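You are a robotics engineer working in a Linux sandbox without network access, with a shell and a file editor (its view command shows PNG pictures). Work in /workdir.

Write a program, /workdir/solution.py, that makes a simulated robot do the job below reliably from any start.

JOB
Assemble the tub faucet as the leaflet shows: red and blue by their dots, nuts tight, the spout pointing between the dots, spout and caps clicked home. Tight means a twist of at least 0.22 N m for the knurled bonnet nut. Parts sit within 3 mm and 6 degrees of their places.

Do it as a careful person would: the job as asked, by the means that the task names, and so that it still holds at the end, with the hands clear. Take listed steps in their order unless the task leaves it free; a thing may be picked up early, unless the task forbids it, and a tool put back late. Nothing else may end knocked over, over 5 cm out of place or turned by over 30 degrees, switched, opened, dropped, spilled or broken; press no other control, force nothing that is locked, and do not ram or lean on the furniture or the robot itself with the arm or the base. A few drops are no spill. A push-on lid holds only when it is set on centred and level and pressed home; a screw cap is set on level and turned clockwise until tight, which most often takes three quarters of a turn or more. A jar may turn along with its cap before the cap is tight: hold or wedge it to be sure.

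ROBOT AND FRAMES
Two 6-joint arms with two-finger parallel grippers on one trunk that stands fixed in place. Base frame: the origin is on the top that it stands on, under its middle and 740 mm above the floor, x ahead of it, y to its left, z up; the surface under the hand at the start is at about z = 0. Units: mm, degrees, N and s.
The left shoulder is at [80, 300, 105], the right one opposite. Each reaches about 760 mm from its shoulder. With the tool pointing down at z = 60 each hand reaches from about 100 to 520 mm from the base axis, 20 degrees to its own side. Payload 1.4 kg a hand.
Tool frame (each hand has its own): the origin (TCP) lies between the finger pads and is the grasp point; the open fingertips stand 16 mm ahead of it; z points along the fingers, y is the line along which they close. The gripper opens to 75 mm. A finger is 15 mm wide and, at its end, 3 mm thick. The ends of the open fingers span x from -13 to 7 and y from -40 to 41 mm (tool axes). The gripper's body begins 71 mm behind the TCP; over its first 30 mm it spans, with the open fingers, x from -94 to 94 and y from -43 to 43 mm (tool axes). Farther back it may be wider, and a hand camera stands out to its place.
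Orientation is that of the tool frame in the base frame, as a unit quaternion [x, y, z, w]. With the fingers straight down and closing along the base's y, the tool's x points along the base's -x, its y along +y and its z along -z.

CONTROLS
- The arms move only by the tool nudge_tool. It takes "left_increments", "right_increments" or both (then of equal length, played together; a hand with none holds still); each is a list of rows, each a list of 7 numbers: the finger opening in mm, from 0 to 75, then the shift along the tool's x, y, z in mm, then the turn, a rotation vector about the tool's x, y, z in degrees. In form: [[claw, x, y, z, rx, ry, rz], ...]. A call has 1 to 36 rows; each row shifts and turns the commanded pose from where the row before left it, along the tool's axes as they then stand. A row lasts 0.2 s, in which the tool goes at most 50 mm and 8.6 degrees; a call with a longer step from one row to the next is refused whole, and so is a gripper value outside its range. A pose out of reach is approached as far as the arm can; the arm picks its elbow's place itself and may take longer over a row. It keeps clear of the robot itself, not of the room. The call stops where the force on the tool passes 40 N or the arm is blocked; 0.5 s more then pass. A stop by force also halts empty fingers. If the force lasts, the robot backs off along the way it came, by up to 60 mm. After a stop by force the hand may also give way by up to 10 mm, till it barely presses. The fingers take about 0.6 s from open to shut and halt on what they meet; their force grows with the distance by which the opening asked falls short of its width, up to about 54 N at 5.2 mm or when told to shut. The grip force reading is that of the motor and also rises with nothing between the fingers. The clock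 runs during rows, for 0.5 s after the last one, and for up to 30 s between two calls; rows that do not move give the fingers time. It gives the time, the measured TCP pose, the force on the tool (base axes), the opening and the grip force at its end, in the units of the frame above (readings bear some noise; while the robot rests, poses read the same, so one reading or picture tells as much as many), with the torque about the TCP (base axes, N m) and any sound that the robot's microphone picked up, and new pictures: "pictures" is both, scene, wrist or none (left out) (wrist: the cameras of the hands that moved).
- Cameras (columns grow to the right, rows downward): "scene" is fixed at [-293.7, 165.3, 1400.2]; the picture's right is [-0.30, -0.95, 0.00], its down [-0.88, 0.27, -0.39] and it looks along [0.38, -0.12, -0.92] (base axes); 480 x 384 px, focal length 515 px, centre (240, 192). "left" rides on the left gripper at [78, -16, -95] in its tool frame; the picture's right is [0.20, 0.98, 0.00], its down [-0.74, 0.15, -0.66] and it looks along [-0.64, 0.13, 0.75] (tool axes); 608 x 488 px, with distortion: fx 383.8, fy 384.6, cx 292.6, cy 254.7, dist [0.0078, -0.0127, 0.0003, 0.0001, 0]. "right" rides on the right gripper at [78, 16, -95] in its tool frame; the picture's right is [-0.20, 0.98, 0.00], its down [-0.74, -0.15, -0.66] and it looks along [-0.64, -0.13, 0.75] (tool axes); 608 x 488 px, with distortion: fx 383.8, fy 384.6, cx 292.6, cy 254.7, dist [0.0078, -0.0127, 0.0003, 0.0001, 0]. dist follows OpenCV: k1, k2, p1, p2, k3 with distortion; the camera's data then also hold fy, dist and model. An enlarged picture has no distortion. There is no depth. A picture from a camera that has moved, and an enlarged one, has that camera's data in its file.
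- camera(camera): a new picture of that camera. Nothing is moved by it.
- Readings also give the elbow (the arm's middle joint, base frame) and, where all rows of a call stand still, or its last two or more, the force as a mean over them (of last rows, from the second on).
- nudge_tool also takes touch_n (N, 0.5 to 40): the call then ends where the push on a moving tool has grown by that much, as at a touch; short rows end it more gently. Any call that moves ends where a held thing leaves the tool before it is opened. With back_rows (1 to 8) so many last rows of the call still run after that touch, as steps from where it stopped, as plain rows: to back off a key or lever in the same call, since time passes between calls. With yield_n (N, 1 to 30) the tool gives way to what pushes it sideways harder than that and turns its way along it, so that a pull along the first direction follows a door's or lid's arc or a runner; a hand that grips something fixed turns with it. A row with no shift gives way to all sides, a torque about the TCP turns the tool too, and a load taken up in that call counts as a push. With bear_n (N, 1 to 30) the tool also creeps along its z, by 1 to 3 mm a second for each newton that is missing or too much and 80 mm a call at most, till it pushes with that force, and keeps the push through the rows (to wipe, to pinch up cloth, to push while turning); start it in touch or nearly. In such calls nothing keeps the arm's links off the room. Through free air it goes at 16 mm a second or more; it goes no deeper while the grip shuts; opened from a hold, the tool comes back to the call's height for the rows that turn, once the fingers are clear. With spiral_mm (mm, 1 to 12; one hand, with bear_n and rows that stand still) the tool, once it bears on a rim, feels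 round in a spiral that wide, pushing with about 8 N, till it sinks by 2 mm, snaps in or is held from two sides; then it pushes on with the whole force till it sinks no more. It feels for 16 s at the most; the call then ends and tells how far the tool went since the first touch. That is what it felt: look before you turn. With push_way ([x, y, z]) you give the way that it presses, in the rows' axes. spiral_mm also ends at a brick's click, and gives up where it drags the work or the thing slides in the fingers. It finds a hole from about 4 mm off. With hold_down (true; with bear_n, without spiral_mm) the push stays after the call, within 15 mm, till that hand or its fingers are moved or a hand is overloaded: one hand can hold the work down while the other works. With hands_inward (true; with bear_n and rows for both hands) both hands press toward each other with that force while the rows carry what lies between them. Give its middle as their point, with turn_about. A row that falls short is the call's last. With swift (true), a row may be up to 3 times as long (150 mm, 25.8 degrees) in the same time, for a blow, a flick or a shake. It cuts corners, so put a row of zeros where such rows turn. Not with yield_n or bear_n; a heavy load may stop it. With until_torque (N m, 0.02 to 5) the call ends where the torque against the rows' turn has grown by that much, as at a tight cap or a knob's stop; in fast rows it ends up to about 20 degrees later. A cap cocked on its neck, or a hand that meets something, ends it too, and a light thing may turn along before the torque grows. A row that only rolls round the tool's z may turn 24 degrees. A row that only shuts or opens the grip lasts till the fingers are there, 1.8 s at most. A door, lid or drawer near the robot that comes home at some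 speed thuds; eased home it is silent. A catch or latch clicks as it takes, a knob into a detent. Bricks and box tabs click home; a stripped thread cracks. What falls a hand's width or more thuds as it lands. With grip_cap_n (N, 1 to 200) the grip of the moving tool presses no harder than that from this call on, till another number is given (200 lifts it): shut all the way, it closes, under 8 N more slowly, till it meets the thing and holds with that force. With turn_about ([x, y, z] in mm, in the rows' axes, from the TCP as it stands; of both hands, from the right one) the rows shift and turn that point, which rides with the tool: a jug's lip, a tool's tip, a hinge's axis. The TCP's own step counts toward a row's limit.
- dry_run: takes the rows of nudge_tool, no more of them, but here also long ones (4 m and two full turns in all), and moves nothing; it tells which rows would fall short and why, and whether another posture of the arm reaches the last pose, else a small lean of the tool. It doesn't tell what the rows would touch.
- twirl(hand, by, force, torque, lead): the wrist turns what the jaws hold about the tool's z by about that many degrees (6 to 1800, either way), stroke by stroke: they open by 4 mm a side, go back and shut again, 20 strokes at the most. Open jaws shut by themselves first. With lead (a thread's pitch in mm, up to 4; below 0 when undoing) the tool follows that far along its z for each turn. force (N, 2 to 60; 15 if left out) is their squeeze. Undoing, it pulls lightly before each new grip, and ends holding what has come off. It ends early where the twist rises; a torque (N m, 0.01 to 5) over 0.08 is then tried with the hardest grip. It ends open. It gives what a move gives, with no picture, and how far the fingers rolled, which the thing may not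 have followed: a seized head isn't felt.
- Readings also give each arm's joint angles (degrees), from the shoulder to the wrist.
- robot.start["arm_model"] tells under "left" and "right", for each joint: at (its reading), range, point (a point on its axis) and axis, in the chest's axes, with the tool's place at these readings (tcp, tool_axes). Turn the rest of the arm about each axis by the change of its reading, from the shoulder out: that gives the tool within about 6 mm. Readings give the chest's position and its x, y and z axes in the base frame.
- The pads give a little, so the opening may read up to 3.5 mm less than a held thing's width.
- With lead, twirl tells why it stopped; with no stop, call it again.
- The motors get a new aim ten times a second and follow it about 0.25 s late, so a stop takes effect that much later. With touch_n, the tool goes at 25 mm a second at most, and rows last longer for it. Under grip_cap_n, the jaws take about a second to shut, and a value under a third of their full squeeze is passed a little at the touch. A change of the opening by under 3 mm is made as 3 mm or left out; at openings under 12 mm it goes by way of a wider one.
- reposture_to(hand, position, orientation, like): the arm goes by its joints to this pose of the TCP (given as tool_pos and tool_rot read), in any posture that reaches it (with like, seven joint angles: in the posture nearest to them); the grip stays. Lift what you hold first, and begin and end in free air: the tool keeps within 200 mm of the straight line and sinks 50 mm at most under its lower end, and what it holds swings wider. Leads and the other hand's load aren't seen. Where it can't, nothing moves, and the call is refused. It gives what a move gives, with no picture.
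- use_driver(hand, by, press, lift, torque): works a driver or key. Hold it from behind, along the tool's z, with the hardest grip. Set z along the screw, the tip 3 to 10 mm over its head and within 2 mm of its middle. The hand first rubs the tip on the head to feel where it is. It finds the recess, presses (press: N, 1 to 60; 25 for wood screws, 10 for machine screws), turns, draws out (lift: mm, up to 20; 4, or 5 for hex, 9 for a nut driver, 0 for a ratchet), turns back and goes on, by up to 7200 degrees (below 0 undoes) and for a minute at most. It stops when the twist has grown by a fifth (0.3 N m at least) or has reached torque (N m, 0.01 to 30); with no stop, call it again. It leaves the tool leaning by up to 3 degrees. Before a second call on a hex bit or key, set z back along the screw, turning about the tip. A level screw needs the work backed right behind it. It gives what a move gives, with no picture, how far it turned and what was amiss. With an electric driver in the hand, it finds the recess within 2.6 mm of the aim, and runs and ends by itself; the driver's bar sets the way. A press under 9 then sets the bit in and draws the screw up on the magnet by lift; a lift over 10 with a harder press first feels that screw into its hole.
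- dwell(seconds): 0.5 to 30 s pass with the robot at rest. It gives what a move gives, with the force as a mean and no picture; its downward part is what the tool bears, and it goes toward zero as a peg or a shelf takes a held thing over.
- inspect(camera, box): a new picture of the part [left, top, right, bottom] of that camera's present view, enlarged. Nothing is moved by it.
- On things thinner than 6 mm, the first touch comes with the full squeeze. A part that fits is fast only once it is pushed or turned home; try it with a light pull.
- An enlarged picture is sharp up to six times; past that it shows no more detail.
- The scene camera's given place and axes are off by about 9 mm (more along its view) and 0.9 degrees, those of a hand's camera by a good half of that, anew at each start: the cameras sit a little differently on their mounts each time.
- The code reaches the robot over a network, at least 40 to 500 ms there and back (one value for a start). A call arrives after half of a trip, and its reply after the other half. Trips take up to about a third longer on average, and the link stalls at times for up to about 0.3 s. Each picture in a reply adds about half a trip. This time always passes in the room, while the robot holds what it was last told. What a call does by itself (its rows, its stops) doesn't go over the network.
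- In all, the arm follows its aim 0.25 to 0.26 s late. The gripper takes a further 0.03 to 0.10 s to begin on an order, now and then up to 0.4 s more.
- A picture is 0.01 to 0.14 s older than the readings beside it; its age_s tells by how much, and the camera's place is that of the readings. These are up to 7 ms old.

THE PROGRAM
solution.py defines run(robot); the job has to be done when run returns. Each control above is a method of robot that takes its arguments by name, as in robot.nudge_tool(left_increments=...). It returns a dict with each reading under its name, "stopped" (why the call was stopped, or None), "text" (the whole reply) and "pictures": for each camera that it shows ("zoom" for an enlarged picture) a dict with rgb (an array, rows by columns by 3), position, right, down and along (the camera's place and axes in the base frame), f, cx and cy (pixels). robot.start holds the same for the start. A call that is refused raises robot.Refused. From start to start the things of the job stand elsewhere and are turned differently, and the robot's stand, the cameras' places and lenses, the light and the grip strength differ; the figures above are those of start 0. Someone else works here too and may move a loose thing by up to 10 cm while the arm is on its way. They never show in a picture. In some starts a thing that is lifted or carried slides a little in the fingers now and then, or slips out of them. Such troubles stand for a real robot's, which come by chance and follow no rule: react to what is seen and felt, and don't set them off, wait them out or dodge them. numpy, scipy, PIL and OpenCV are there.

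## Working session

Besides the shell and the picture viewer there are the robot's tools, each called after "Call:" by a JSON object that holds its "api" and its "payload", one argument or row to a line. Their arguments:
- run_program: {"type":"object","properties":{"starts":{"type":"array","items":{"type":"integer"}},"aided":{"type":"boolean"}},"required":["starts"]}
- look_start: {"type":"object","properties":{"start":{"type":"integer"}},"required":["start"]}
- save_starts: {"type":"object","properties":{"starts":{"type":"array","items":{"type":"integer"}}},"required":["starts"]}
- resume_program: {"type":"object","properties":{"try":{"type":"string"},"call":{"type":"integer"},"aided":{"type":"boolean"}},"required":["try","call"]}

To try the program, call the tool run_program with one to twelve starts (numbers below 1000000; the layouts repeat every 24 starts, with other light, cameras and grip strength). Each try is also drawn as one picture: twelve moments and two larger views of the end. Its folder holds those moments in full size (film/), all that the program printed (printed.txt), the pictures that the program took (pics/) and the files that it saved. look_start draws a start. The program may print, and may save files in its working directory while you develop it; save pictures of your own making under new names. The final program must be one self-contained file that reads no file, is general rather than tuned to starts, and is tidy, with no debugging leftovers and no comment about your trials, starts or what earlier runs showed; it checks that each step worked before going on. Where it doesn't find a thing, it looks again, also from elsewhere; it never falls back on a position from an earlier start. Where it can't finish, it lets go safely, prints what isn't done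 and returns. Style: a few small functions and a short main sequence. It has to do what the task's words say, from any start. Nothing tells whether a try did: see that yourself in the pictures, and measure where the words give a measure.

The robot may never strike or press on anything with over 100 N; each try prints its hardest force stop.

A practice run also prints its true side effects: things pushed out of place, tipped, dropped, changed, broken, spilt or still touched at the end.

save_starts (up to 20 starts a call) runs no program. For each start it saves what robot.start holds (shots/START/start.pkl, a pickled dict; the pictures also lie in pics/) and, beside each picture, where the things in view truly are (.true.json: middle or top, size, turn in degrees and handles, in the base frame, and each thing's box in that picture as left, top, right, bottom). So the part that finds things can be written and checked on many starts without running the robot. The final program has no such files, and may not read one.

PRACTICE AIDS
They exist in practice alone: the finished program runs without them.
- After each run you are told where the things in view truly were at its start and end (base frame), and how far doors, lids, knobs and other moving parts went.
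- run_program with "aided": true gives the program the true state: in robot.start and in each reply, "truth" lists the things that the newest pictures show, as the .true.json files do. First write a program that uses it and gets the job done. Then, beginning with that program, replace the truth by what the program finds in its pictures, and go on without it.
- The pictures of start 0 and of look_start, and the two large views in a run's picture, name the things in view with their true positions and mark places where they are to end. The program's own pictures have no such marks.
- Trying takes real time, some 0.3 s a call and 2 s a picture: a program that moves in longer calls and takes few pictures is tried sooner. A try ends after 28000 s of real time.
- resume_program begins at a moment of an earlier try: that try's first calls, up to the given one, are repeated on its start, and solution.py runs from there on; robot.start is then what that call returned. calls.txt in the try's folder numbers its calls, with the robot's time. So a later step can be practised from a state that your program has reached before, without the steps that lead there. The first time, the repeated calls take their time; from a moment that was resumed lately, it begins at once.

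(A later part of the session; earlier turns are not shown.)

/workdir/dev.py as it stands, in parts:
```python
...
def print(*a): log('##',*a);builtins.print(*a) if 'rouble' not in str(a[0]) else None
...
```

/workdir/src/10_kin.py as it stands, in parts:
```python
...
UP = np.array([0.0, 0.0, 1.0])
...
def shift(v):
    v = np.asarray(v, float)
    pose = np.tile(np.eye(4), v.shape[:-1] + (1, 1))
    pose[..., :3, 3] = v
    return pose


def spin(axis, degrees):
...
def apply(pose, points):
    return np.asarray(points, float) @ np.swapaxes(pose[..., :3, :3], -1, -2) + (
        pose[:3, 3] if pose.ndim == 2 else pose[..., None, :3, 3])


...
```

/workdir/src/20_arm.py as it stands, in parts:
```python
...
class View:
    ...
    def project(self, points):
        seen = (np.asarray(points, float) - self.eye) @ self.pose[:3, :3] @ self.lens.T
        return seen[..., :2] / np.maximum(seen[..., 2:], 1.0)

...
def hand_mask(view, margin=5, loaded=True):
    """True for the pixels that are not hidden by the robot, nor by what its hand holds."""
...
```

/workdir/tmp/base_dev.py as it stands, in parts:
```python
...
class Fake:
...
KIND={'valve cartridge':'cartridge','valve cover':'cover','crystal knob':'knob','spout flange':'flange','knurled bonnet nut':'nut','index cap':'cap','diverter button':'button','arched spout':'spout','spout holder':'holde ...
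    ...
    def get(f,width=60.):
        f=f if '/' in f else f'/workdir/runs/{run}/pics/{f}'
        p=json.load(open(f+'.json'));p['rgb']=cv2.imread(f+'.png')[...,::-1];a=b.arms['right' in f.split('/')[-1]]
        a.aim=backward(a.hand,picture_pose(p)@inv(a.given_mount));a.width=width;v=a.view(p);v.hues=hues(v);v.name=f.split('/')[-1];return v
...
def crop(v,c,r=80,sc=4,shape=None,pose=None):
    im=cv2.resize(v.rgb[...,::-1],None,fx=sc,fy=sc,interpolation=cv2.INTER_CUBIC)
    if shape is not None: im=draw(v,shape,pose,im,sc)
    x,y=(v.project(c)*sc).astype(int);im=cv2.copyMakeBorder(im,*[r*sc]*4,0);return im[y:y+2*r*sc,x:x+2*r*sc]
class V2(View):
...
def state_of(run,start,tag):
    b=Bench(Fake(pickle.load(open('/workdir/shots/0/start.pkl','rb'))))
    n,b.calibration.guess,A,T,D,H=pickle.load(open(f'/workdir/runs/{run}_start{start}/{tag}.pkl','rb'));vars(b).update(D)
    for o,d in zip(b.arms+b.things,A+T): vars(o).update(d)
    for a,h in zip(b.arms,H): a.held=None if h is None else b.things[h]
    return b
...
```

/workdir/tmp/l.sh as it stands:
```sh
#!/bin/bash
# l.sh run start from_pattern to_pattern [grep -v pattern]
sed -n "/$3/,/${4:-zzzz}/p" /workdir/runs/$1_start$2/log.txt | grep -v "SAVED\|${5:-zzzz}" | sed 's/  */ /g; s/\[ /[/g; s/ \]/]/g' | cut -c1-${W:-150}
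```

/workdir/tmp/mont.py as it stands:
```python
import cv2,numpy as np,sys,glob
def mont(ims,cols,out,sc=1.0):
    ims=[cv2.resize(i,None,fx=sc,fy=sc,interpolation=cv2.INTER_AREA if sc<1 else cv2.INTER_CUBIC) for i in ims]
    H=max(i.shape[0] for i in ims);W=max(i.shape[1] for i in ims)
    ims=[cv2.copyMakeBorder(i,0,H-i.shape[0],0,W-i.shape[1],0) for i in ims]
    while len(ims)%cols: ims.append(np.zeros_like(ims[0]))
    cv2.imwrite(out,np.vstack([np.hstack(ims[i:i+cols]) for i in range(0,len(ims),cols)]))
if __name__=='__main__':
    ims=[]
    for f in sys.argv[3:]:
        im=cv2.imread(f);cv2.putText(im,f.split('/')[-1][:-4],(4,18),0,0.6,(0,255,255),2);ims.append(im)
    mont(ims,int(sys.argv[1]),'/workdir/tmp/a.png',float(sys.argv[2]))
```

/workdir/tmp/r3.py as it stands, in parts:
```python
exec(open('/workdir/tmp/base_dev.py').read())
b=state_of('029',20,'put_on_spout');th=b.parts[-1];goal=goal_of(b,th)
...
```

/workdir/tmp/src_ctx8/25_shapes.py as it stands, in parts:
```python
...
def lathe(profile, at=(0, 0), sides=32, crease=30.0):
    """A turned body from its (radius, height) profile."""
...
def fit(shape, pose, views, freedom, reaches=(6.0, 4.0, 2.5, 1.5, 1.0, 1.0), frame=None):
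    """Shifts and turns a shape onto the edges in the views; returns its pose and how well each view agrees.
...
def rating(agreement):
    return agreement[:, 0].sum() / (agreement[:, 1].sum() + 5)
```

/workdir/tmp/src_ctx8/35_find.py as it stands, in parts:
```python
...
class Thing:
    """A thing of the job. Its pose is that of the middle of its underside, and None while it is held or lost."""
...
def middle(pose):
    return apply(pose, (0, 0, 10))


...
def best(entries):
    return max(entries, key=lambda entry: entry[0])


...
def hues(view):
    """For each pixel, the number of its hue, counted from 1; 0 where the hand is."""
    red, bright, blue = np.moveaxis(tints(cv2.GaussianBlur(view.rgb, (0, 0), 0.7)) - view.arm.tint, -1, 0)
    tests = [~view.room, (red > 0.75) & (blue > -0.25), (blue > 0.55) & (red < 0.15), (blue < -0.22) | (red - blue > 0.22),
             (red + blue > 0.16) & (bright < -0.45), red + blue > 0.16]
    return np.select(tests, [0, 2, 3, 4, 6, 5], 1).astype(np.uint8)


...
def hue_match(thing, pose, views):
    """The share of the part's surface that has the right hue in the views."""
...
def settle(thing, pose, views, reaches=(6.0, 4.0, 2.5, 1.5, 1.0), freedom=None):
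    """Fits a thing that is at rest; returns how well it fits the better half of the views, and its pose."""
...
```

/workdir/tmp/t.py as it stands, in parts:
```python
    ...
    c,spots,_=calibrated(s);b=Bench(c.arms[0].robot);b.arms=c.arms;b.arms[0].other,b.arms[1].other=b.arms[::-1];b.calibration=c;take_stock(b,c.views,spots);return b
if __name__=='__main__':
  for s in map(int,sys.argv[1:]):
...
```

Call:
{"api": "run_program", "payload": {
  "starts": [3,7,11,13,20],
  "aided": true
}}

```text
start 3: the program ran to its end; ended at 806 s after 299 calls; force stops 1, the hardest at 42 N; side effects: none; picture: runs/031_start3/film.png
truly, at the start (base frame, mm): faucet deck plate middle [330.0, 0.0, 43.0], turned -90.0 degrees; valve cover middle [484.0, -262.0, 21.0], turned 39.0 degrees; crystal knob middle [187.0, -170.0, 18.0], turned 117.0 degrees; valve cartridge middle [546.0, 341.0, 41.0], turned 9.0 degrees; valve cover middle [377.0, -239.0, 21.0], turned -168.0 degrees; crystal knob middle [226.0, 37.0, 18.0], turned 52.0 degrees; spout flange middle [459.0, 18.0, 6.0], turned -121.0 degrees; index cap middle [381.0, -426.0, 7.0], turned -72.0 degrees; knurled bonnet nut middle [249.0, -338.0, 11.0], turned -70.0 degrees; index cap middle [343.0, -334.0, 7.0], turned 123.0 degrees; arched spout middle [372.0, 330.0, 80.0], turned -90.0 degrees; diverter button middle [58.0, 95.0, 9.0], turned 144.0 degrees; spout holder middle [373.0, 330.0, 44.0], turned -90.0 degrees; leaflet middle [627.0, 71.0, 133.0], turned -85.0 degrees
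truly, at the end (base frame, mm):

start 7: the program ran to its end; ended at 953 s after 341 calls; force stops 0; side effects: none; picture: runs/031_start7/film.png
truly, at the start (base frame, mm): faucet deck plate middle [305.0, 210.0, 43.0], turned -89.0 degrees; valve cartridge middle [192.0, 208.0, 41.0], turned -2.0 degrees; valve cover middle [66.0, 143.0, 21.0], turned 3.0 degrees; crystal knob middle [432.0, 140.0, 18.0], turned 79.0 degrees; valve cartridge middle [410.0, 250.0, 41.0], turned -58.0 degrees; valve cover middle [468.0, -278.0, 21.0], turned -169.0 degrees; crystal knob middle [258.0, -159.0, 18.0], turned 126.0 degrees; knurled bonnet nut middle [165.0, 11.0, 11.0], turned 1.0 degrees; index cap middle [273.0, -92.0, 7.0], turned 164.0 degrees; knurled bonnet nut middle [392.0, -180.0, 11.0], turned -138.0 degrees; index cap middle [444.0, -30.0, 7.0], turned -111.0 degrees; arched spout middle [409.0, 526.0, 80.0], turned -99.0 degrees; diverter button middle [143.0, 95.0, 9.0], turned -1.0 degrees; spout holder middle [409.0, 526.0, 44.0], turned -99.0 degrees; leaflet middle [612.0, 132.0, 133.0], turned -93.0 degrees
truly, at the end (base frame, mm):

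start 11: the program ran to its end; ended at 849 s after 330 calls; force stops 0; side effects: none; picture: runs/031_start11/film.png
truly, at the start (base frame, mm): faucet deck plate middle [283.0, 33.0, 43.0], turned 144.0 degrees; valve cartridge middle [499.0, 180.0, 41.0], turned -99.0 degrees; valve cover middle [189.0, -443.0, 21.0], turned -98.0 degrees; crystal knob middle [424.0, -497.0, 18.0], turned 73.0 degrees; valve cartridge middle [538.0, 473.0, 41.0], turned 33.0 degrees; valve cover middle [365.0, -234.0, 21.0], turned -170.0 degrees; crystal knob middle [139.0, -220.0, 18.0], turned 21.0 degrees; spout flange middle [253.0, -351.0, 6.0], turned -96.0 degrees; knurled bonnet nut middle [274.0, -224.0, 11.0], turned 93.0 degrees; index cap middle [269.0, -451.0, 7.0], turned -61.0 degrees; knurled bonnet nut middle [430.0, -389.0, 11.0], turned 10.0 degrees; index cap middle [315.0, -296.0, 7.0], turned -154.0 degrees; arched spout middle [374.0, 328.0, 80.0], turned -83.0 degrees; spout holder middle [374.0, 328.0, 44.0], turned -83.0 degrees; leaflet middle [639.0, 29.0, 133.0], turned -88.0 degrees
truly, at the end (base frame, mm):

start 13: the program ran to its end; ended at 989 s after 363 calls; force stops 0; side effects: none; picture: runs/031_start13/film.png
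truly, at the start (base frame, mm): faucet deck plate middle [290.0, 274.0, 43.0], turned -44.0 degrees; valve cover middle [524.0, -49.0, 21.0], turned -174.0 degrees; crystal knob middle [322.0, -99.0, 18.0], turned 9.0 degrees; valve cover middle [94.0, -99.0, 21.0], turned 165.0 degrees; crystal knob middle [215.0, -14.0, 18.0], turned -75.0 degrees; spout flange middle [427.0, 6.0, 6.0], turned -12.0 degrees; knurled bonnet nut middle [283.0, 63.0, 11.0], turned 60.0 degrees; index cap middle [152.0, -12.0, 7.0], turned -84.0 degrees; knurled bonnet nut middle [412.0, -78.0, 11.0], turned -111.0 degrees; index cap middle [217.0, 67.0, 7.0], turned -108.0 degrees; arched spout middle [372.0, 630.0, 80.0], turned -90.0 degrees; leaflet middle [632.0, 416.0, 133.0], turned -96.0 degrees; spout holder middle [373.0, 630.0, 44.0], turned -90.0 degrees
truly, at the end (base frame, mm):

start 20: the program ran to its end; ended at 1141 s after 367 calls; force stops 0; side effects: none; picture: runs/031_start20/film.png
truly, at the start (base frame, mm): faucet deck plate middle [336.0, -165.0, 43.0], turned -96.0 degrees; valve cartridge middle [372.0, 258.0, 41.0], turned -165.0 degrees; valve cover middle [476.0, -359.0, 21.0], turned 126.0 degrees; crystal knob middle [317.0, -577.0, 18.0], turned -86.0 degrees; valve cartridge middle [103.0, -141.0, 41.0], turned 10.0 degrees; valve cover middle [606.0, -512.0, 21.0], turned 14.0 degrees; crystal knob middle [350.0, -697.0, 18.0], turned 48.0 degrees; spout flange middle [345.0, -425.0, 6.0], turned 156.0 degrees; knurled bonnet nut middle [180.0, -334.0, 11.0], turned -107.0 degrees; index cap middle [143.0, -607.0, 7.0], turned -111.0 degrees; knurled bonnet nut middle [389.0, -568.0, 11.0], turned 176.0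 degrees; arched spout middle [372.0, 130.0, 80.0], turned -90.0 degrees; diverter button middle [224.0, -196.0, 9.0], turned -19.0 degrees; spout holder middle [373.0, 130.0, 44.0], turned -90.0 degrees
truly, at the end (base frame, mm):
```

```bash
cd /workdir; grep -h "DROP\|##" runs/031_*/log.txt | sed 's/  */ /g; s/\.0//g' | cut -c1-130 | sort | awk '{$1="";print}'; cat > tmp/f1.py <<'E'
exec(open('/workdir/tmp/base_dev.py').read())
ims=[]
for f in sorted(glob.glob('/workdir/runs/031_*/views/*fall[014]_*knob.pkl'))[:18]:
    v=V2(f);z=cv2.imdecode(v.zoom['png'],1)[...,::-1];h,w=z.shape[:2];im=z[h//2-150:h//2+150,w//2-150:w//2+150][::-1,::-1].copy()
    t=min([t for t in v.truth if KIND.get(t['name'])==v.kind],key=lambda t:norm(np.subtract(t['centre'],v.at)));cv2.putText(im,str(t['tilt']),(5,20),0,.7,(255,255,255),2);ims.append(im)
print({k:x for k,x in v.zoom.items() if k!='png'},z.shape,v.pose,v.lens)
mont(ims,6,'/workdir/tmp/a.png',.8)
E
python3 tmp/f1.py
```

```text
 'NoneType' object is not subscriptable
 a move was stopped (stopped in row 4 (right hand): the force on the tool passed its limit at 42 N (the readings are from after
 a place is out of the left arm's reach
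 a place is out of the left arm's reach
 a place is out of the right arm's reach
 a place is out of the right arm's reach
 a place is out of the right arm's reach
 a place is out of the right arm's reach
 the blue cap is no longer where it was
 the fingers do not get round the blue cover
 button from [ 120.6 -104.8 42.2] 94 -> ([26, -126, 8], [-3, 20], 88, 132)
 button from [ 166.2 -202.2 18.8] 62.6 -> ([173, -202, 8], [-3, 20], 88, -52)
 button from [ 211.9 -183.8 14.7] 65.2 -> None
 button from [237.8 -15.2 22.9] 83.3 -> ([339, 495, 9], [0, 17], 0, -175)
 button from [375.2 349.4 109.4] 128.5 -> ([367, 355, 9], [0, 18], 176, -92)
 cap from [ 198.8 -127.8 34.9] 92.6 -> ([200, -154, 9], [-4, 22], 90, -168)
 cap from [ 353.6 -348.7 54.4] 102.8 -> ([315, -296, 7], [0, 14], 0, -154)
 cap from [164.3 433.9 17.4] 63.7 -> ([195, 432, 7], [0, 14], 179, 167)
 cap from [166.2 -84.7 16.9] 67.5 -> ([152, -12, 7], [0, 14], 0, -84)
 cap from [221.7 14.4 54.9] 103.7 -> ([143, -607, 7], [0, 14], 0, -111)
 cover from [ 254.9 -434. 68.1] 116.3 -> ([377, -239, 21], [0, 41], 0, -168)
 cover from [ 331.9 -433.3 50.5] 94.9 -> ([189, -443, 21], [0, 41], 0, -98)
 cover from [ 349.4 -293.7 25.2] 91.3 -> ([468, -278, 21], [0, 41], 0, -169)
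 cover from [ 349.8 -291.4 46.5] 103.9 -> ([524, -49, 21], [0, 41], 0, -174)
 cover from [ 353.6 -289.4 76.6] 116.3 -> ([468, -278, 21], [0, 41], 0, -169)
 cover from [202. 37.4 24. ] 84.3 -> ([94, -99, 21], [0, 41], 0, 165)
 cover from [219.5 77.7 97.1] 132.1 -> ([476, -359, 21], [0, 41], 0, 126)
 cover from [220.8 10.8 75.3] 107.4 -> ([476, -359, 21], [0, 41], 0, 126)
 knob from [ 128.8 -140.1 23.5] 63.4 -> ([143, -134, 23], [-9, 54], 90, 148)
 knob from [ 234. -436.8 34.3] 90.6 -> ([225, -419, 22], [-10, 54], 70, -90)
 knob from [ 262.6 -103.8 88. ] 122.2 -> ([253, -119, 23], [-8, 54], 69, 135)
 knob from [ 268.9 -194. 65.9] 104.9 -> ([277, -216, 18], [0, 36], 180, 113)
 knob from [ 295.7 -436.5 89.1] 123 -> ([353, -407, 18], [0, 36], 0, -141)
 knob from [126.6 98.3 35.2] 86.9 -> ([160, 101, 18], [0, 36], 179, 128)
 knob from [169.3 103.2 24.4] 73.8 -> ([167, 105, 23], [-12, 58], 69, 138)
 knob from [215.5 -60. 68.7] 110.4 -> ([184, -95, 23], [-5, 50], 90, -175)
 knob from [236.6 -41.4 54.3] 101 -> ([271, -60, 18], [0, 36], 0, -106)
 knob from [428.5 92.9 97.9] 125.4 -> ([430, 119, 18], [0, 36], 180, 99)
 nut from [ 189.7 -207.1 23.7] 74.3 -> ([180, -334, 11], [0, 22], 0, -107)
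 nut from [ 243.4 -110.8 32.3] 85.3 -> ([274, -224, 11], [0, 22], 0, 93)
 nut from [ 330.1 -395. 20.5] 69.1 -> ([392, -180, 11], [0, 22], 0, -138)
 nut from [ 348.4 -281.1 55.6] 90.8 -> ([412, -78, 11], [0, 22], 0, -111)
 nut from [172.4 126.3 22.9] 68.7 -> ([165, 11, 11], [0, 22], 0, 1)
 nut from [191.6 289.9 123.1] 119.5 -> ([191, 289, 122], [93, 151], 119, 179)
 nut from [211. 87.2 22.9] 71.1 -> ([180, -334, 11], [0, 22], 0, -107)
 nut from [411.9 348.9 54.3] 102.3 -> ([283, 63, 11], [0, 22], 0, 60)
{'position': array([283.1, -11.2, 288.8]), 'right': array([-0.85,  0.52, -0.05]), 'down': array([ 0.52,  0.85, -0.01]), 'along': array([ 0.04, -0.03, -1.  ]), 'f': 1155.4, 'cx': 311.7, 'cy': 455.3, 'age_s': 0.04, 'box': (290, 184)} (486, 608, 3) [[ -0.87   0.5   -0.02 300.27]
 [  0.5    0.87  -0.03  -7.84]
 [  0.    -0.03  -1.   297.92]
 [  0.     0.     0.     1.  ]] [[383.8   0.  292.1]
 [  0.  384.6 254.2]
 [  0.    0.    1. ]]
```

View /workdir/tmp/a.png

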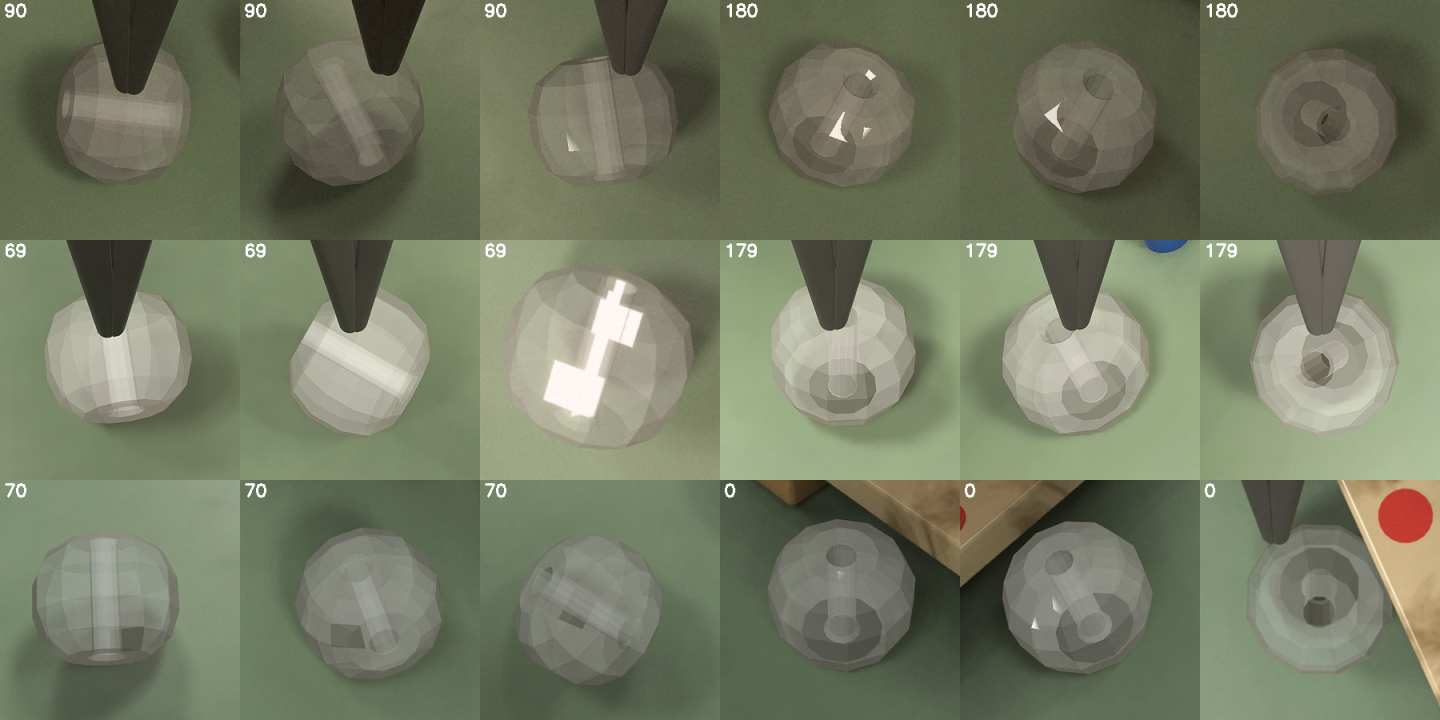

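```bash
cd /workdir && python3 tmp/mont.py 3 1 $(for s in 3 7 11 13 20; do ls runs/031_start$s/pics/*scene.png | tail -1; done); grep -h "thud\|heard" runs/031_start7/log.txt | cut -c1-150; W=200 tmp/l.sh 031 7 "DROP cap" "zzzz" | head -30
```

```text
DROP cap from [164.3 433.9 17.4] 63.7 -> ([195.0, 432.0, 7.0], [0.0, 14.0], 179, 167.0)
 ! 168 inspect ['3.01 times; it has an f, cx and cy of its own']
 ! 172 inspect ['3.01 times; it has an f, cx and cy of its own']
 ! 176 inspect ['3.01 times; it has an f, cx and cy of its own']
 ! 179 inspect ['3.01 times; it has an f, cx and cy of its own']
 [179] looked at [195. 432. 7.] ['l290', 'l290', 'l290', 'l288']
 ! 182 inspect ['3.01 times; it has an f, cx and cy of its own']
 [182] looked at [195. 432. 7.] ['l290']
 [186] settle 0.00 moved [-0.3 0.9 -0.] 0.0 err [-0.2 0.7 -0.] yaw 0.0 -111.0
## the blue cap is no longer where it was
 [194] settle 0.60 moved [-1. -0. -1.2] 0.0 err [-0.6 -0.8 -1.7] yaw 0.0 -138.0
DROP nut from [172.4 126.3 22.9] 68.7 -> ([165.0, 11.0, 11.0], [0.0, 22.0], 0, 1.0)
 ! 213 inspect ['3.01 times; it has an f, cx and cy of its own']
 ! 216 inspect ['3.01 times; it has an f, cx and cy of its own']
 ! 219 inspect ['3.01 times; it has an f, cx and cy of its own']
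 ! 222 inspect ['3.01 times; it has an f, cx and cy of its own']
 [222] looked at [165. 11. 11.] ['r290', 'r290', 'r290', 'r290']
 ! 225 inspect ['3.01 times; it has an f, cx and cy of its own']
 [225] looked at [165. 11. 11.] ['r290']
 [227] settle 0.37 moved [-0.3 -0.6 0.1] 0.0 err [0.1 -1.7 -1.2] yaw 0.0 -169.0
DROP cover from [349.4 -293.7 25.2] 91.3 -> ([468.0, -278.0, 21.0], [0.0, 41.0], 0, -169.0)
 ! 242 inspect ['3.01 times; it has an f, cx and cy of its own']
 ! 245 inspect ['3.01 times; it has an f, cx and cy of its own']
 ! 249 inspect ['3.01 times; it has an f, cx and cy of its own']
 ! 252 inspect ['3.01 times; it has an f, cx and cy of its own']
 [252] looked at [468. -278. 21.] ['r289', 'r291', 'r229', 'r289']
 ! 255 inspect ['3.01 times; it has an f, cx and cy of its own']
 [255] looked at [468. -278. 21.] ['r229']
 [258] settle 0.71 moved [-1.3 1.2 0.1] 0.0 err [-1.3 0.4 0.2] yaw 0.0 1.0
 [277] looked at [330.1 -395. 0.] ['r370']
```

View /workdir/tmp/a.png

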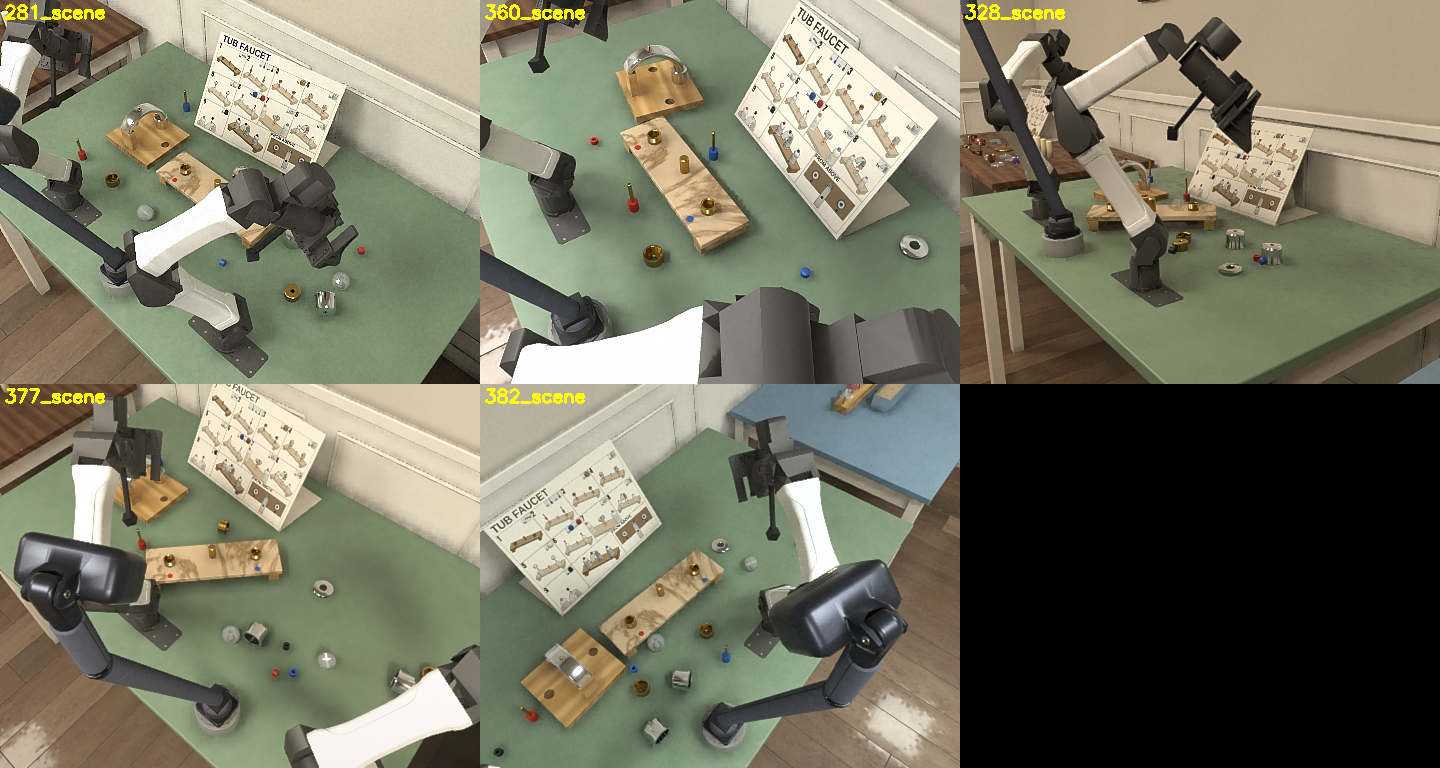

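```bash
cd /workdir && cat > tmp/f2.py <<'E'
exec(open('/workdir/tmp/base_dev.py').read())
import copy,collections
def zoomed(v):
    z=copy.copy(v);p=v.zoom;z.rgb=cv2.imdecode(p['png'],1);z.lens=np.array([[p['f'],0,p['cx']-.5],[0,p['f'],p['cy']-.5],[0,0,1]]);z.room=hand_mask(z);z.hues=hues(z);return z
def resting(thing,place,heading,tilt):
    turn=spin(2,heading)@spin(1,tilt)@shift(-thing.height/2*UP)
    return shift(place-apply(turn,thing.shape[:,:3])[:,2].min()*UP)@turn
def cases():
    for f in sorted(glob.glob('/workdir/runs/031_*/views/*fall0_*.pkl')):
        V=[V2(g) for g in sorted(glob.glob(f.replace('fall0','fall?')))];v=V[0]
        t=min([t for t in v.truth if KIND.get(t['name'])==v.kind],key=lambda t:norm(np.subtract(t['centre'],v.at)))
        yield f[19:].replace('views/','').replace('fall0_',''),V,Thing(v.kind,v.colour),t
if __name__=='__main__':
  for name,V,th,t in cases():
    if th.kind in('nut','cover'): continue
    place=np.array(V[0].at)*[1,1,0]+[2,-2,0];line=''
    for W in (V,[zoomed(v) for v in V]):
        R={}
        for tilt in (0,45,70,90,114,146,180) if th.kind=='knob' else (0,90,180):
            R[tilt]=sorted([(round(float(settle(th,resting(th,place,h,tilt),W,(4,2.5,1.5,1),(4,4,.8,0,0,6*(0<tilt<180)))[0]),2),h) for h in (range(0,360,20) if 0<tilt<180 else (0,))])[-1]
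        line+=' | '+' '.join(f'{k}:{r:.2f}/{h}' for k,(r,h) in sorted(R.items(),key=lambda x:-x[1][0])[:3])
    print(name,t['tilt'],line)
E
time python3 tmp/f2.py
```

```text
tart11/0099_red_knob.pkl 90  | 90:0.35/240 114:0.25/220 45:0.23/220 | 90:0.38/240 45:0.30/80 114:0.30/280
tart11/0136_blue_knob.pkl 180  | 146:0.26/180 180:0.26/0 70:0.25/0 | 180:0.38/0 114:0.32/340 0:0.31/0
tart11/0191_red_cap.pkl 0  | 0:0.00/0 90:0.00/340 180:0.00/0 | 0:0.00/0 90:0.00/340 180:0.00/0
tart13/0080_red_knob.pkl 69  | 114:0.32/220 70:0.31/40 45:0.26/60 | 114:0.38/220 70:0.35/40 90:0.30/40
tart13/0110_blue_knob.pkl 179  | 180:0.35/0 0:0.30/0 146:0.30/40 | 180:0.41/0 0:0.39/0 70:0.35/260
tart13/0147_button.pkl 0  | 0:0.00/0 90:0.00/340 180:0.00/0 | 0:0.00/0 90:0.00/340 180:0.00/0
tart13/0199_blue_cap.pkl 0  | 0:0.00/0 90:0.00/340 180:0.00/0 | 0:0.00/0 90:0.00/340 180:0.00/0
tart20/0080_red_knob.pkl 70  | 70:0.27/240 114:0.26/60 90:0.23/240 | 70:0.34/240 114:0.31/60 45:0.30/220
tart20/0112_blue_knob.pkl 0  | 0:0.56/0 180:0.53/0 45:0.51/180 | 0:0.53/0 180:0.53/0 114:0.51/20
tart20/0148_button.pkl 176  | 0:0.23/0 90:0.19/340 180:0.06/0 | 0:0.31/0 90:0.21/20 180:0.05/0
tart20/0202_blue_cap.pkl 0  | 0:0.00/0 90:0.00/340 180:0.00/0 | 0:0.00/0 90:0.00/340 180:0.00/0
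tart3/0081_red_knob.pkl 0  | 0:0.40/0 180:0.40/0 146:0.38/340 | 0:0.46/0 180:0.46/0 146:0.40/340
tart3/0113_blue_knob.pkl 69  | 70:0.41/260 114:0.36/80 146:0.35/0 | 70:0.45/260 114:0.41/80 45:0.39/220
tart3/0148_button.pkl 88  | 90:0.31/220 0:0.14/0 180:0.13/0 | 90:0.41/220 0:0.15/0 180:0.13/0
tart3/0196_blue_cap.pkl 90  | 90:0.53/280 0:0.27/0 180:0.22/0 | 90:0.70/280 0:0.31/0 180:0.29/0
tart7/0089_red_knob.pkl 90  | 90:0.28/280 45:0.22/300 70:0.22/300 | 90:0.34/100 70:0.29/100 114:0.28/300
tart7/0121_blue_knob.pkl 180  | 180:0.28/0 0:0.26/0 146:0.26/320 | 180:0.36/0 0:0.35/0 146:0.32/340
tart7/0151_button.pkl 88  | 90:0.23/220 0:0.12/0 180:0.10/0 | 90:0.33/40 0:0.13/0 180:0.12/0
tart7/0182_red_cap.pkl 179  | 0:0.33/0 90:0.29/300 180:0.09/0 | 90:0.34/280 0:0.30/0 180:0.17/0
real	0m48.414s
user	0m42.012s
sys	0m0.694s
```

```bash
cd /workdir && cat > tmp/f3.py <<'E'
exec(open('/workdir/tmp/f2.py').read().split("if __name__")[0])
ims=[]
for name,V,th,t in cases():
    if name not in('tart20/0148_button.pkl','tart7/0182_red_cap.pkl','tart7/0151_button.pkl','tart3/0196_blue_cap.pkl'): continue
    place=np.array(V[0].at)*[1,1,0];W=[zoomed(v) for v in V];tilt=90*round(t['tilt']/90)
    r,P=best([settle(th,resting(th,place,h,tilt),W,(4,2.5,1.5,1),(4,4,.8,0,0,6*(0<tilt<180))) for h in range(0,360,20)])
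    for v in W:
        p,a=fit(th.shape,P,[v],(1.5,1.5,0,0,0,0),(2.5,1.5,1),v.pose);im=crop(v,middle(P),70,2,th.shape,p).copy();cv2.putText(im,f'{rating(a):.2f} {hue_match(th,p,[v]):.2f}',(5,20),0,.7,(255,255,255),2);ims.append(im)
mont(ims,5,'/workdir/tmp/a.png',.9)
E
python3 tmp/f3.py
```

```text
(no output)
```

View /workdir/tmp/a.png

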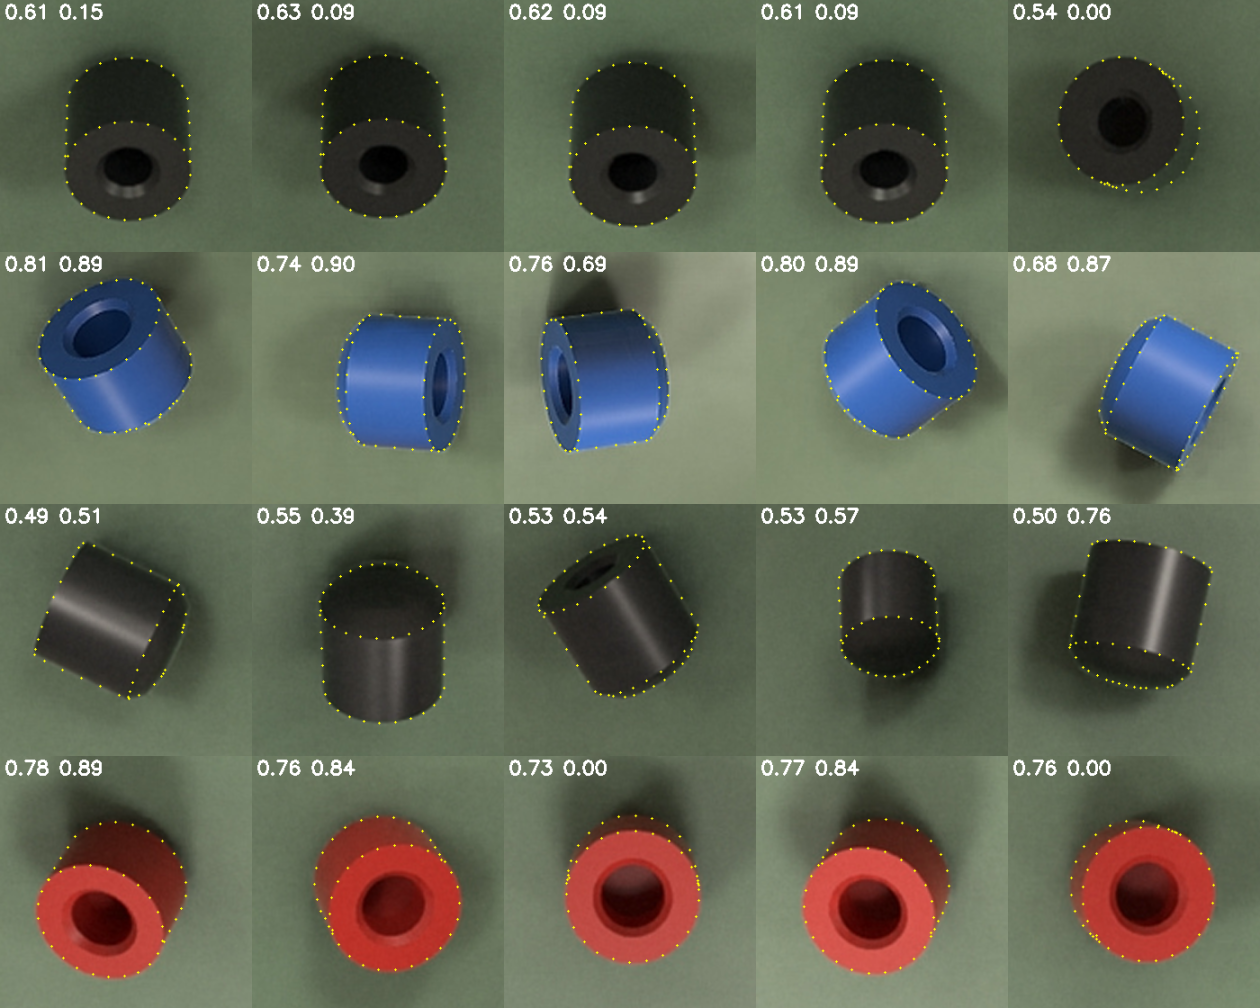

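```bash
cd /workdir && cat > tmp/f4.py <<'E'
exec(open('/workdir/tmp/f2.py').read().split("if __name__")[0])
def rim(radius,z,sides=(-1,-1),n=36):
    a=spin(2,np.arange(0,360,360/n))
    return np.c_[radius*a[:,:3,0]+z*UP,radius*6.28/n*a[:,:3,1],np.tile(np.r_[sides[0]*UP,sides[1]*UP,1,1],(n,1))]
BORE=lathe([(4.6,-1),(4.6,0),(4.6,36),(4.6,37)])
MARKS={'cap':[rim(4.3,.8),rim(5.2,0)],'button':[rim(3.3,.8)],'knob':[rim(13.3,0,(1,-1)),rim(10,36,(1,-1)),BORE,BORE],'nut':[rim(17,0)],'cover':[rim(22,0)]}
def exam(th,place,W,tilt,h,shape,last):
    P=resting(th,place,h,tilt);P,_=fit(shape,P,W,(4,4,.8,0,0,6*(0<tilt<180)),(4,2.5,1.5,1),shift(middle(P)))
    F=[fit(shape,P,[v],(1.5,1.5,0,0,0,0),(2.5,1.5,1,last),v.pose) for v in W]
    return np.mean([rating(a) for _,a in F]),[p for p,_ in F],h
if __name__=='__main__':
  ims=[]
  for name,V,th,t in cases():
    if th.kind!='knob' and t['tilt']==0: continue
    place=np.array(V[0].at)*[1,1,0]+[2,-2,0];line='';W=[zoomed(v) for v in V];shape=np.vstack([th.shape]+MARKS[th.kind])
    for last in (1,.6):
        R={tilt:best([exam(th,place,W,tilt,h,shape,last) for h in (range(0,360,20) if 0<tilt<180 else (0,))]) for tilt in ((0,45,70,90,114,146,180) if th.kind=='knob' else (0,90,180))}
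        line+=' | '+' '.join(f'{k}:{r[0]:.2f}/{r[2]}' for k,r in sorted(R.items(),key=lambda x:-x[1][0])[:3])
    print(name,t['tilt'],line)
    if th.kind=='knob':
        k=min(R,key=lambda k:abs(k-t['tilt']))
        for v,p in list(zip(W,R[k][1]))[1:3]: ims.append(crop(v,apply(p,(0,0,18)),115,2,shape,p))
  mont(ims,5,'/workdir/tmp/a.png',.62)
E
python3 tmp/f4.py
```

```text
tart11/0099_red_knob.pkl 90  | 90:0.28/60 70:0.20/240 114:0.18/60 | 90:0.22/60 70:0.15/240 114:0.14/60
tart11/0136_blue_knob.pkl 180  | 180:0.25/0 0:0.19/0 146:0.18/180 | 180:0.19/0 0:0.14/0 146:0.13/180
tart13/0080_red_knob.pkl 69  | 70:0.19/40 114:0.18/220 45:0.16/60 | 70:0.13/40 114:0.13/220 45:0.12/60
tart13/0110_blue_knob.pkl 179  | 180:0.23/0 90:0.20/80 146:0.20/240 | 180:0.17/0 146:0.15/240 90:0.14/80
tart20/0080_red_knob.pkl 70  | 70:0.25/240 114:0.20/60 90:0.18/240 | 70:0.19/240 114:0.15/60 90:0.14/240
tart20/0112_blue_knob.pkl 0  | 0:0.28/0 180:0.22/0 146:0.20/140 | 0:0.22/0 180:0.17/0 146:0.15/140
tart20/0148_button.pkl 176  | 0:0.47/0 90:0.26/160 180:0.16/0 | 0:0.40/0 90:0.20/160 180:0.11/0
tart3/0081_red_knob.pkl 0  | 0:0.29/0 180:0.21/0 146:0.19/100 | 0:0.22/0 180:0.17/0 146:0.14/120
tart3/0113_blue_knob.pkl 69  | 70:0.25/260 90:0.18/260 114:0.18/80 | 70:0.19/260 90:0.14/260 114:0.13/80
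tart3/0148_button.pkl 88  | 90:0.68/220 0:0.31/0 180:0.23/0 | 90:0.59/220 0:0.24/0 180:0.17/0
tart3/0196_blue_cap.pkl 90  | 90:0.74/280 0:0.35/0 180:0.22/0 | 90:0.67/280 0:0.26/0 180:0.15/0
tart3/0228_red_nut.pkl 119  | 90:0.10/240 0:0.09/0 180:0.06/0 | 90:0.07/260 0:0.06/0 180:0.05/0
tart7/0089_red_knob.pkl 90  | 90:0.20/100 70:0.14/260 114:0.14/120 | 90:0.15/100 114:0.10/120 45:0.10/320
tart7/0121_blue_knob.pkl 180  | 180:0.25/0 0:0.15/0 45:0.15/340 | 180:0.19/0 0:0.11/0 45:0.11/340
tart7/0151_button.pkl 88  | 90:0.52/40 0:0.23/0 180:0.19/0 | 90:0.45/40 0:0.17/0 180:0.14/0
tart7/0182_red_cap.pkl 179  | 90:0.33/300 0:0.33/0 180:0.25/0 | 90:0.24/320 0:0.23/0 180:0.17/0
```

View /workdir/tmp/a.png

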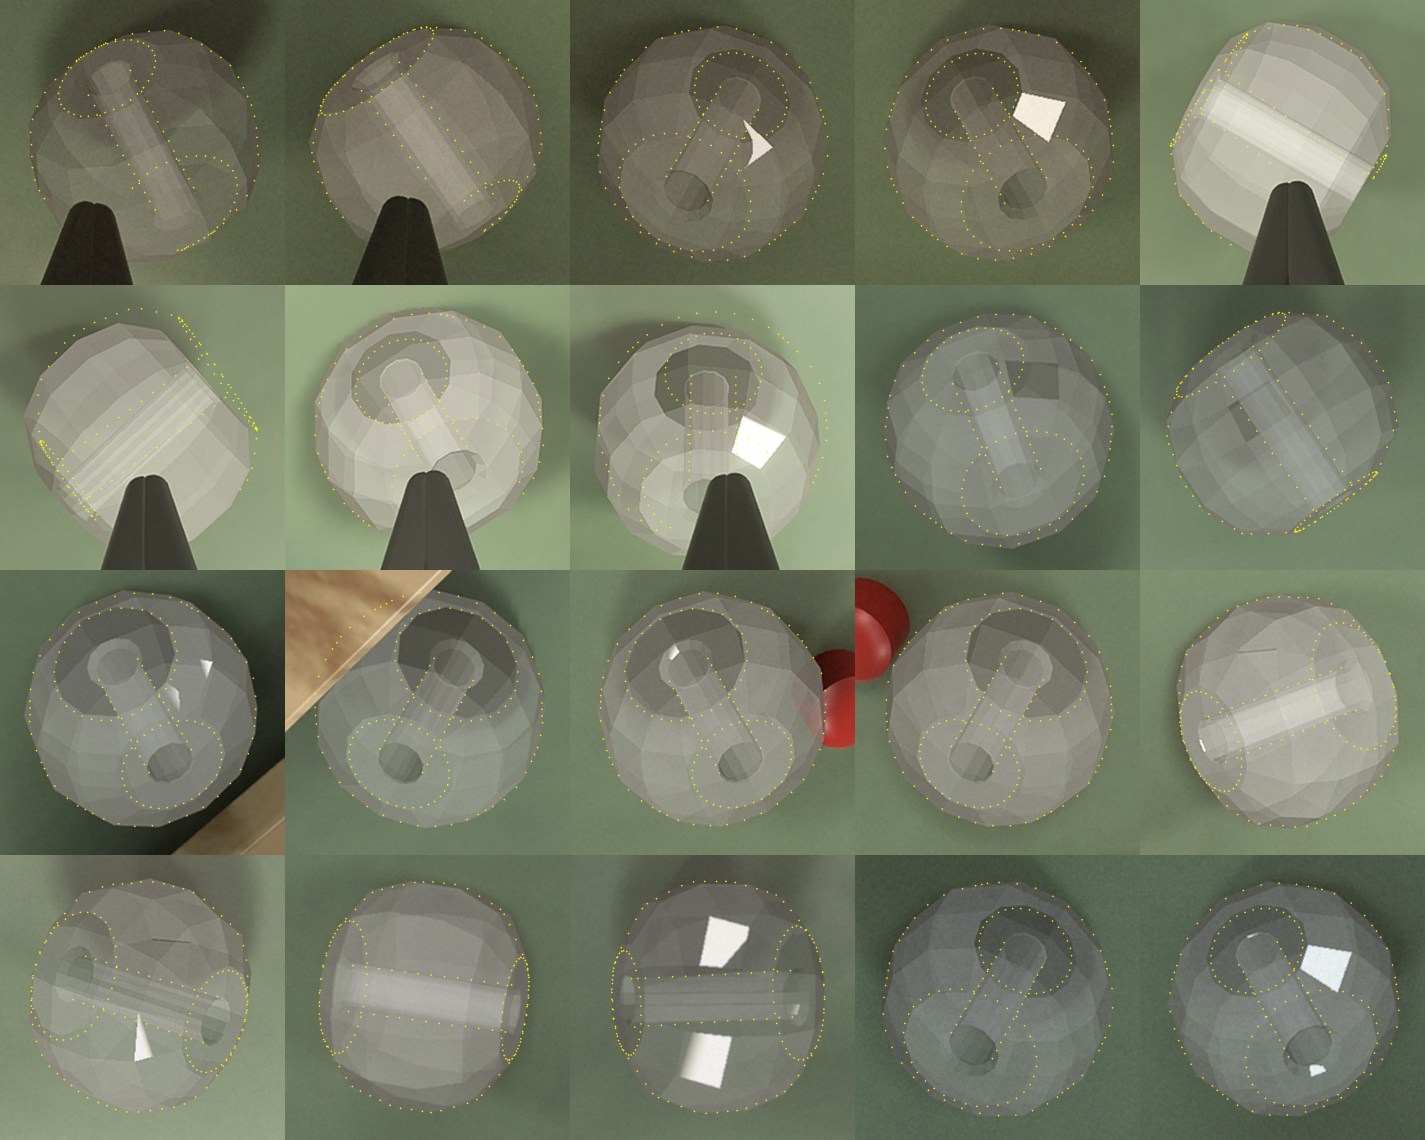

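```bash
cd /workdir && cat > tmp/f5.py <<'E'
exec(open('/workdir/tmp/f4.py').read().split("if __name__=='__main__':\n  ims")[0])
def exam(th,P,W,shape):
    P,_=fit(shape,P,W,(4,4,.8,0,0,6),(6,4,2.5,1.5),shift(middle(P)))
    return np.mean([rating(fit(shape,P,[v],(2,2,3,0,0,0),(3,2,1.2,.8),shift(middle(P))@shift(-v.eye)@v.pose)[1]) for v in W]),P
rng=np.random.default_rng(1)
for name,V,th,t in cases():
    if th.kind in('cap','button') and t['tilt']==0: continue
    t0=time.time();place=np.array(V[0].at)*[1,1,0]+np.r_[rng.normal(size=2)*3,0];W=[zoomed(v) for v in V[:4]];shape=np.vstack([th.shape]+MARKS[th.kind])
    T=(0,45,70,90,114,146,180) if th.kind=='knob' else (0,90,180)
    for step,aside in((72,5),(20,1.5)):
        R={tilt:best([exam(th,resting(th,place+aside*spin(2,h)[:3,0],h,tilt),W,shape) for h in range(0,360,step)]) for tilt in T}
        place=apply(best(R.values())[1],(0,0,th.height/2))*[1,1,0]
    print(name,t['tilt'],' '.join(f'{k}:{r[0]:.2f}' for k,r in sorted(R.items(),key=lambda x:-x[1][0])[:3]),(place-V[0].at)[:2],round(time.time()-t0))
E
python3 tmp/f5.py
```

```text
tart11/0099_red_knob.pkl 90 90:0.27 114:0.16 70:0.16 [ 0.76 -1.06] 5
tart11/0136_blue_knob.pkl 180 180:0.24 0:0.18 146:0.17 [ 1.14 -1.2 ] 6
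tart11/0268_red_cover.pkl 0 90:0.03 180:0.03 0:0.03 [4.4  5.05] 2
tart11/0302_blue_nut.pkl 0 90:0.03 0:0.03 180:0.03 [-1.24  5.2 ] 2
tart13/0080_red_knob.pkl 69 70:0.27 114:0.21 90:0.16 [-0.57 -0.  ] 5
tart13/0110_blue_knob.pkl 179 180:0.28 0:0.22 146:0.21 [1.94 1.34] 5
tart13/0232_red_nut.pkl 0 0:0.66 180:0.35 90:0.12 [1.17 1.2 ] 2
tart13/0272_red_cover.pkl 0 180:0.01 0:0.01 90:0.01 [-0.44 -4.71] 2
tart13/0311_blue_nut.pkl 0 90:0.01 180:0.01 0:0.01 [-5.81  4.35] 2
tart13/0352_blue_cover.pkl 0 90:0.03 180:0.03 0:0.02 [ 0.51 -6.84] 2
tart20/0080_red_knob.pkl 70 70:0.23 114:0.19 90:0.17 [ 1.89 -2.79] 6
tart20/0112_blue_knob.pkl 0 0:0.28 180:0.22 90:0.21 [ 1.12 -0.23] 6
tart20/0148_button.pkl 176 180:0.67 0:0.60 90:0.26 [-0.52  1.31] 1
tart20/0237_red_nut.pkl 0 0:0.65 180:0.35 90:0.12 [ 2.24 -0.28] 2
tart20/0277_red_cover.pkl 0 0:0.48 180:0.24 90:0.08 [ 2.34 -0.81] 2
tart20/0314_blue_nut.pkl 0 90:0.02 0:0.02 180:0.02 [6.28 2.29] 2
tart20/0353_blue_cover.pkl 0 90:0.03 180:0.03 0:0.02 [0.77 8.98] 2
tart3/0081_red_knob.pkl 0 0:0.27 180:0.20 146:0.19 [ 0.86 -0.5 ] 5
tart3/0113_blue_knob.pkl 69 70:0.22 90:0.18 114:0.17 [-0.34  0.08] 5
tart3/0148_button.pkl 88 90:0.67 0:0.31 180:0.25 [ 0.15 -1.9 ] 1
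tart3/0196_blue_cap.pkl 90 90:0.72 0:0.33 180:0.25 [ 0.72 -0.99] 1
tart3/0228_red_nut.pkl 119 180:0.14 0:0.11 90:0.09 [ -5.14 -12.5 ] 1
tart3/0264_red_cover.pkl 0 0:0.53 180:0.30 90:0.09 [0.73 0.78] 2
tart7/0089_red_knob.pkl 90 90:0.21 114:0.14 146:0.14 [-0.49 -1.54] 5
tart7/0121_blue_knob.pkl 180 180:0.24 0:0.18 146:0.16 [0.58 0.07] 6
tart7/0151_button.pkl 88 90:0.49 0:0.20 180:0.18 [-0.52 -1.82] 1
tart7/0182_red_cap.pkl 179 0:0.77 180:0.73 90:0.31 [-1.71  0.53] 1
tart7/0225_red_nut.pkl 0 0:0.65 180:0.41 90:0.14 [-0.21 -0.41] 1
tart7/0255_red_cover.pkl 0 90:0.04 180:0.04 0:0.04 [-0.17 -1.85] 2
tart7/0293_blue_nut.pkl 0 90:0.04 0:0.04 180:0.04 [ 2.06 -1.74] 1
tart7/0329_blue_cover.pkl 0 90:0.05 180:0.05 0:0.05 [-4.9   2.12] 2
```

```bash
cd /workdir && cat > tmp/f6.py <<'E'
exec(open('/workdir/tmp/base_dev.py').read())
ims=[]
for s in(7,20):
    b=state_of('031',s,'retire')
    F=sorted(glob.glob(f'/workdir/runs/031_start{s}/views/*look*'))[-5:]
    for f in F[:2]+F[3:4]:
        v=V2(f);im=v.rgb[...,::-1].copy()
        for z in(46,30,0):
            c=v.project(apply(b.plate.pose,[(180,55,z),(180,-55,z),(-180,-55,z),(-180,55,z)]))
            for p in c: cv2.circle(im,tuple(p.astype(int)),2,(0,0,255),-1)
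        ims.append(im[::-1,::-1])
mont(ims,3,'/workdir/tmp/a.png',.8)
E
python3 tmp/f6.py
```

```text
(no output)
```

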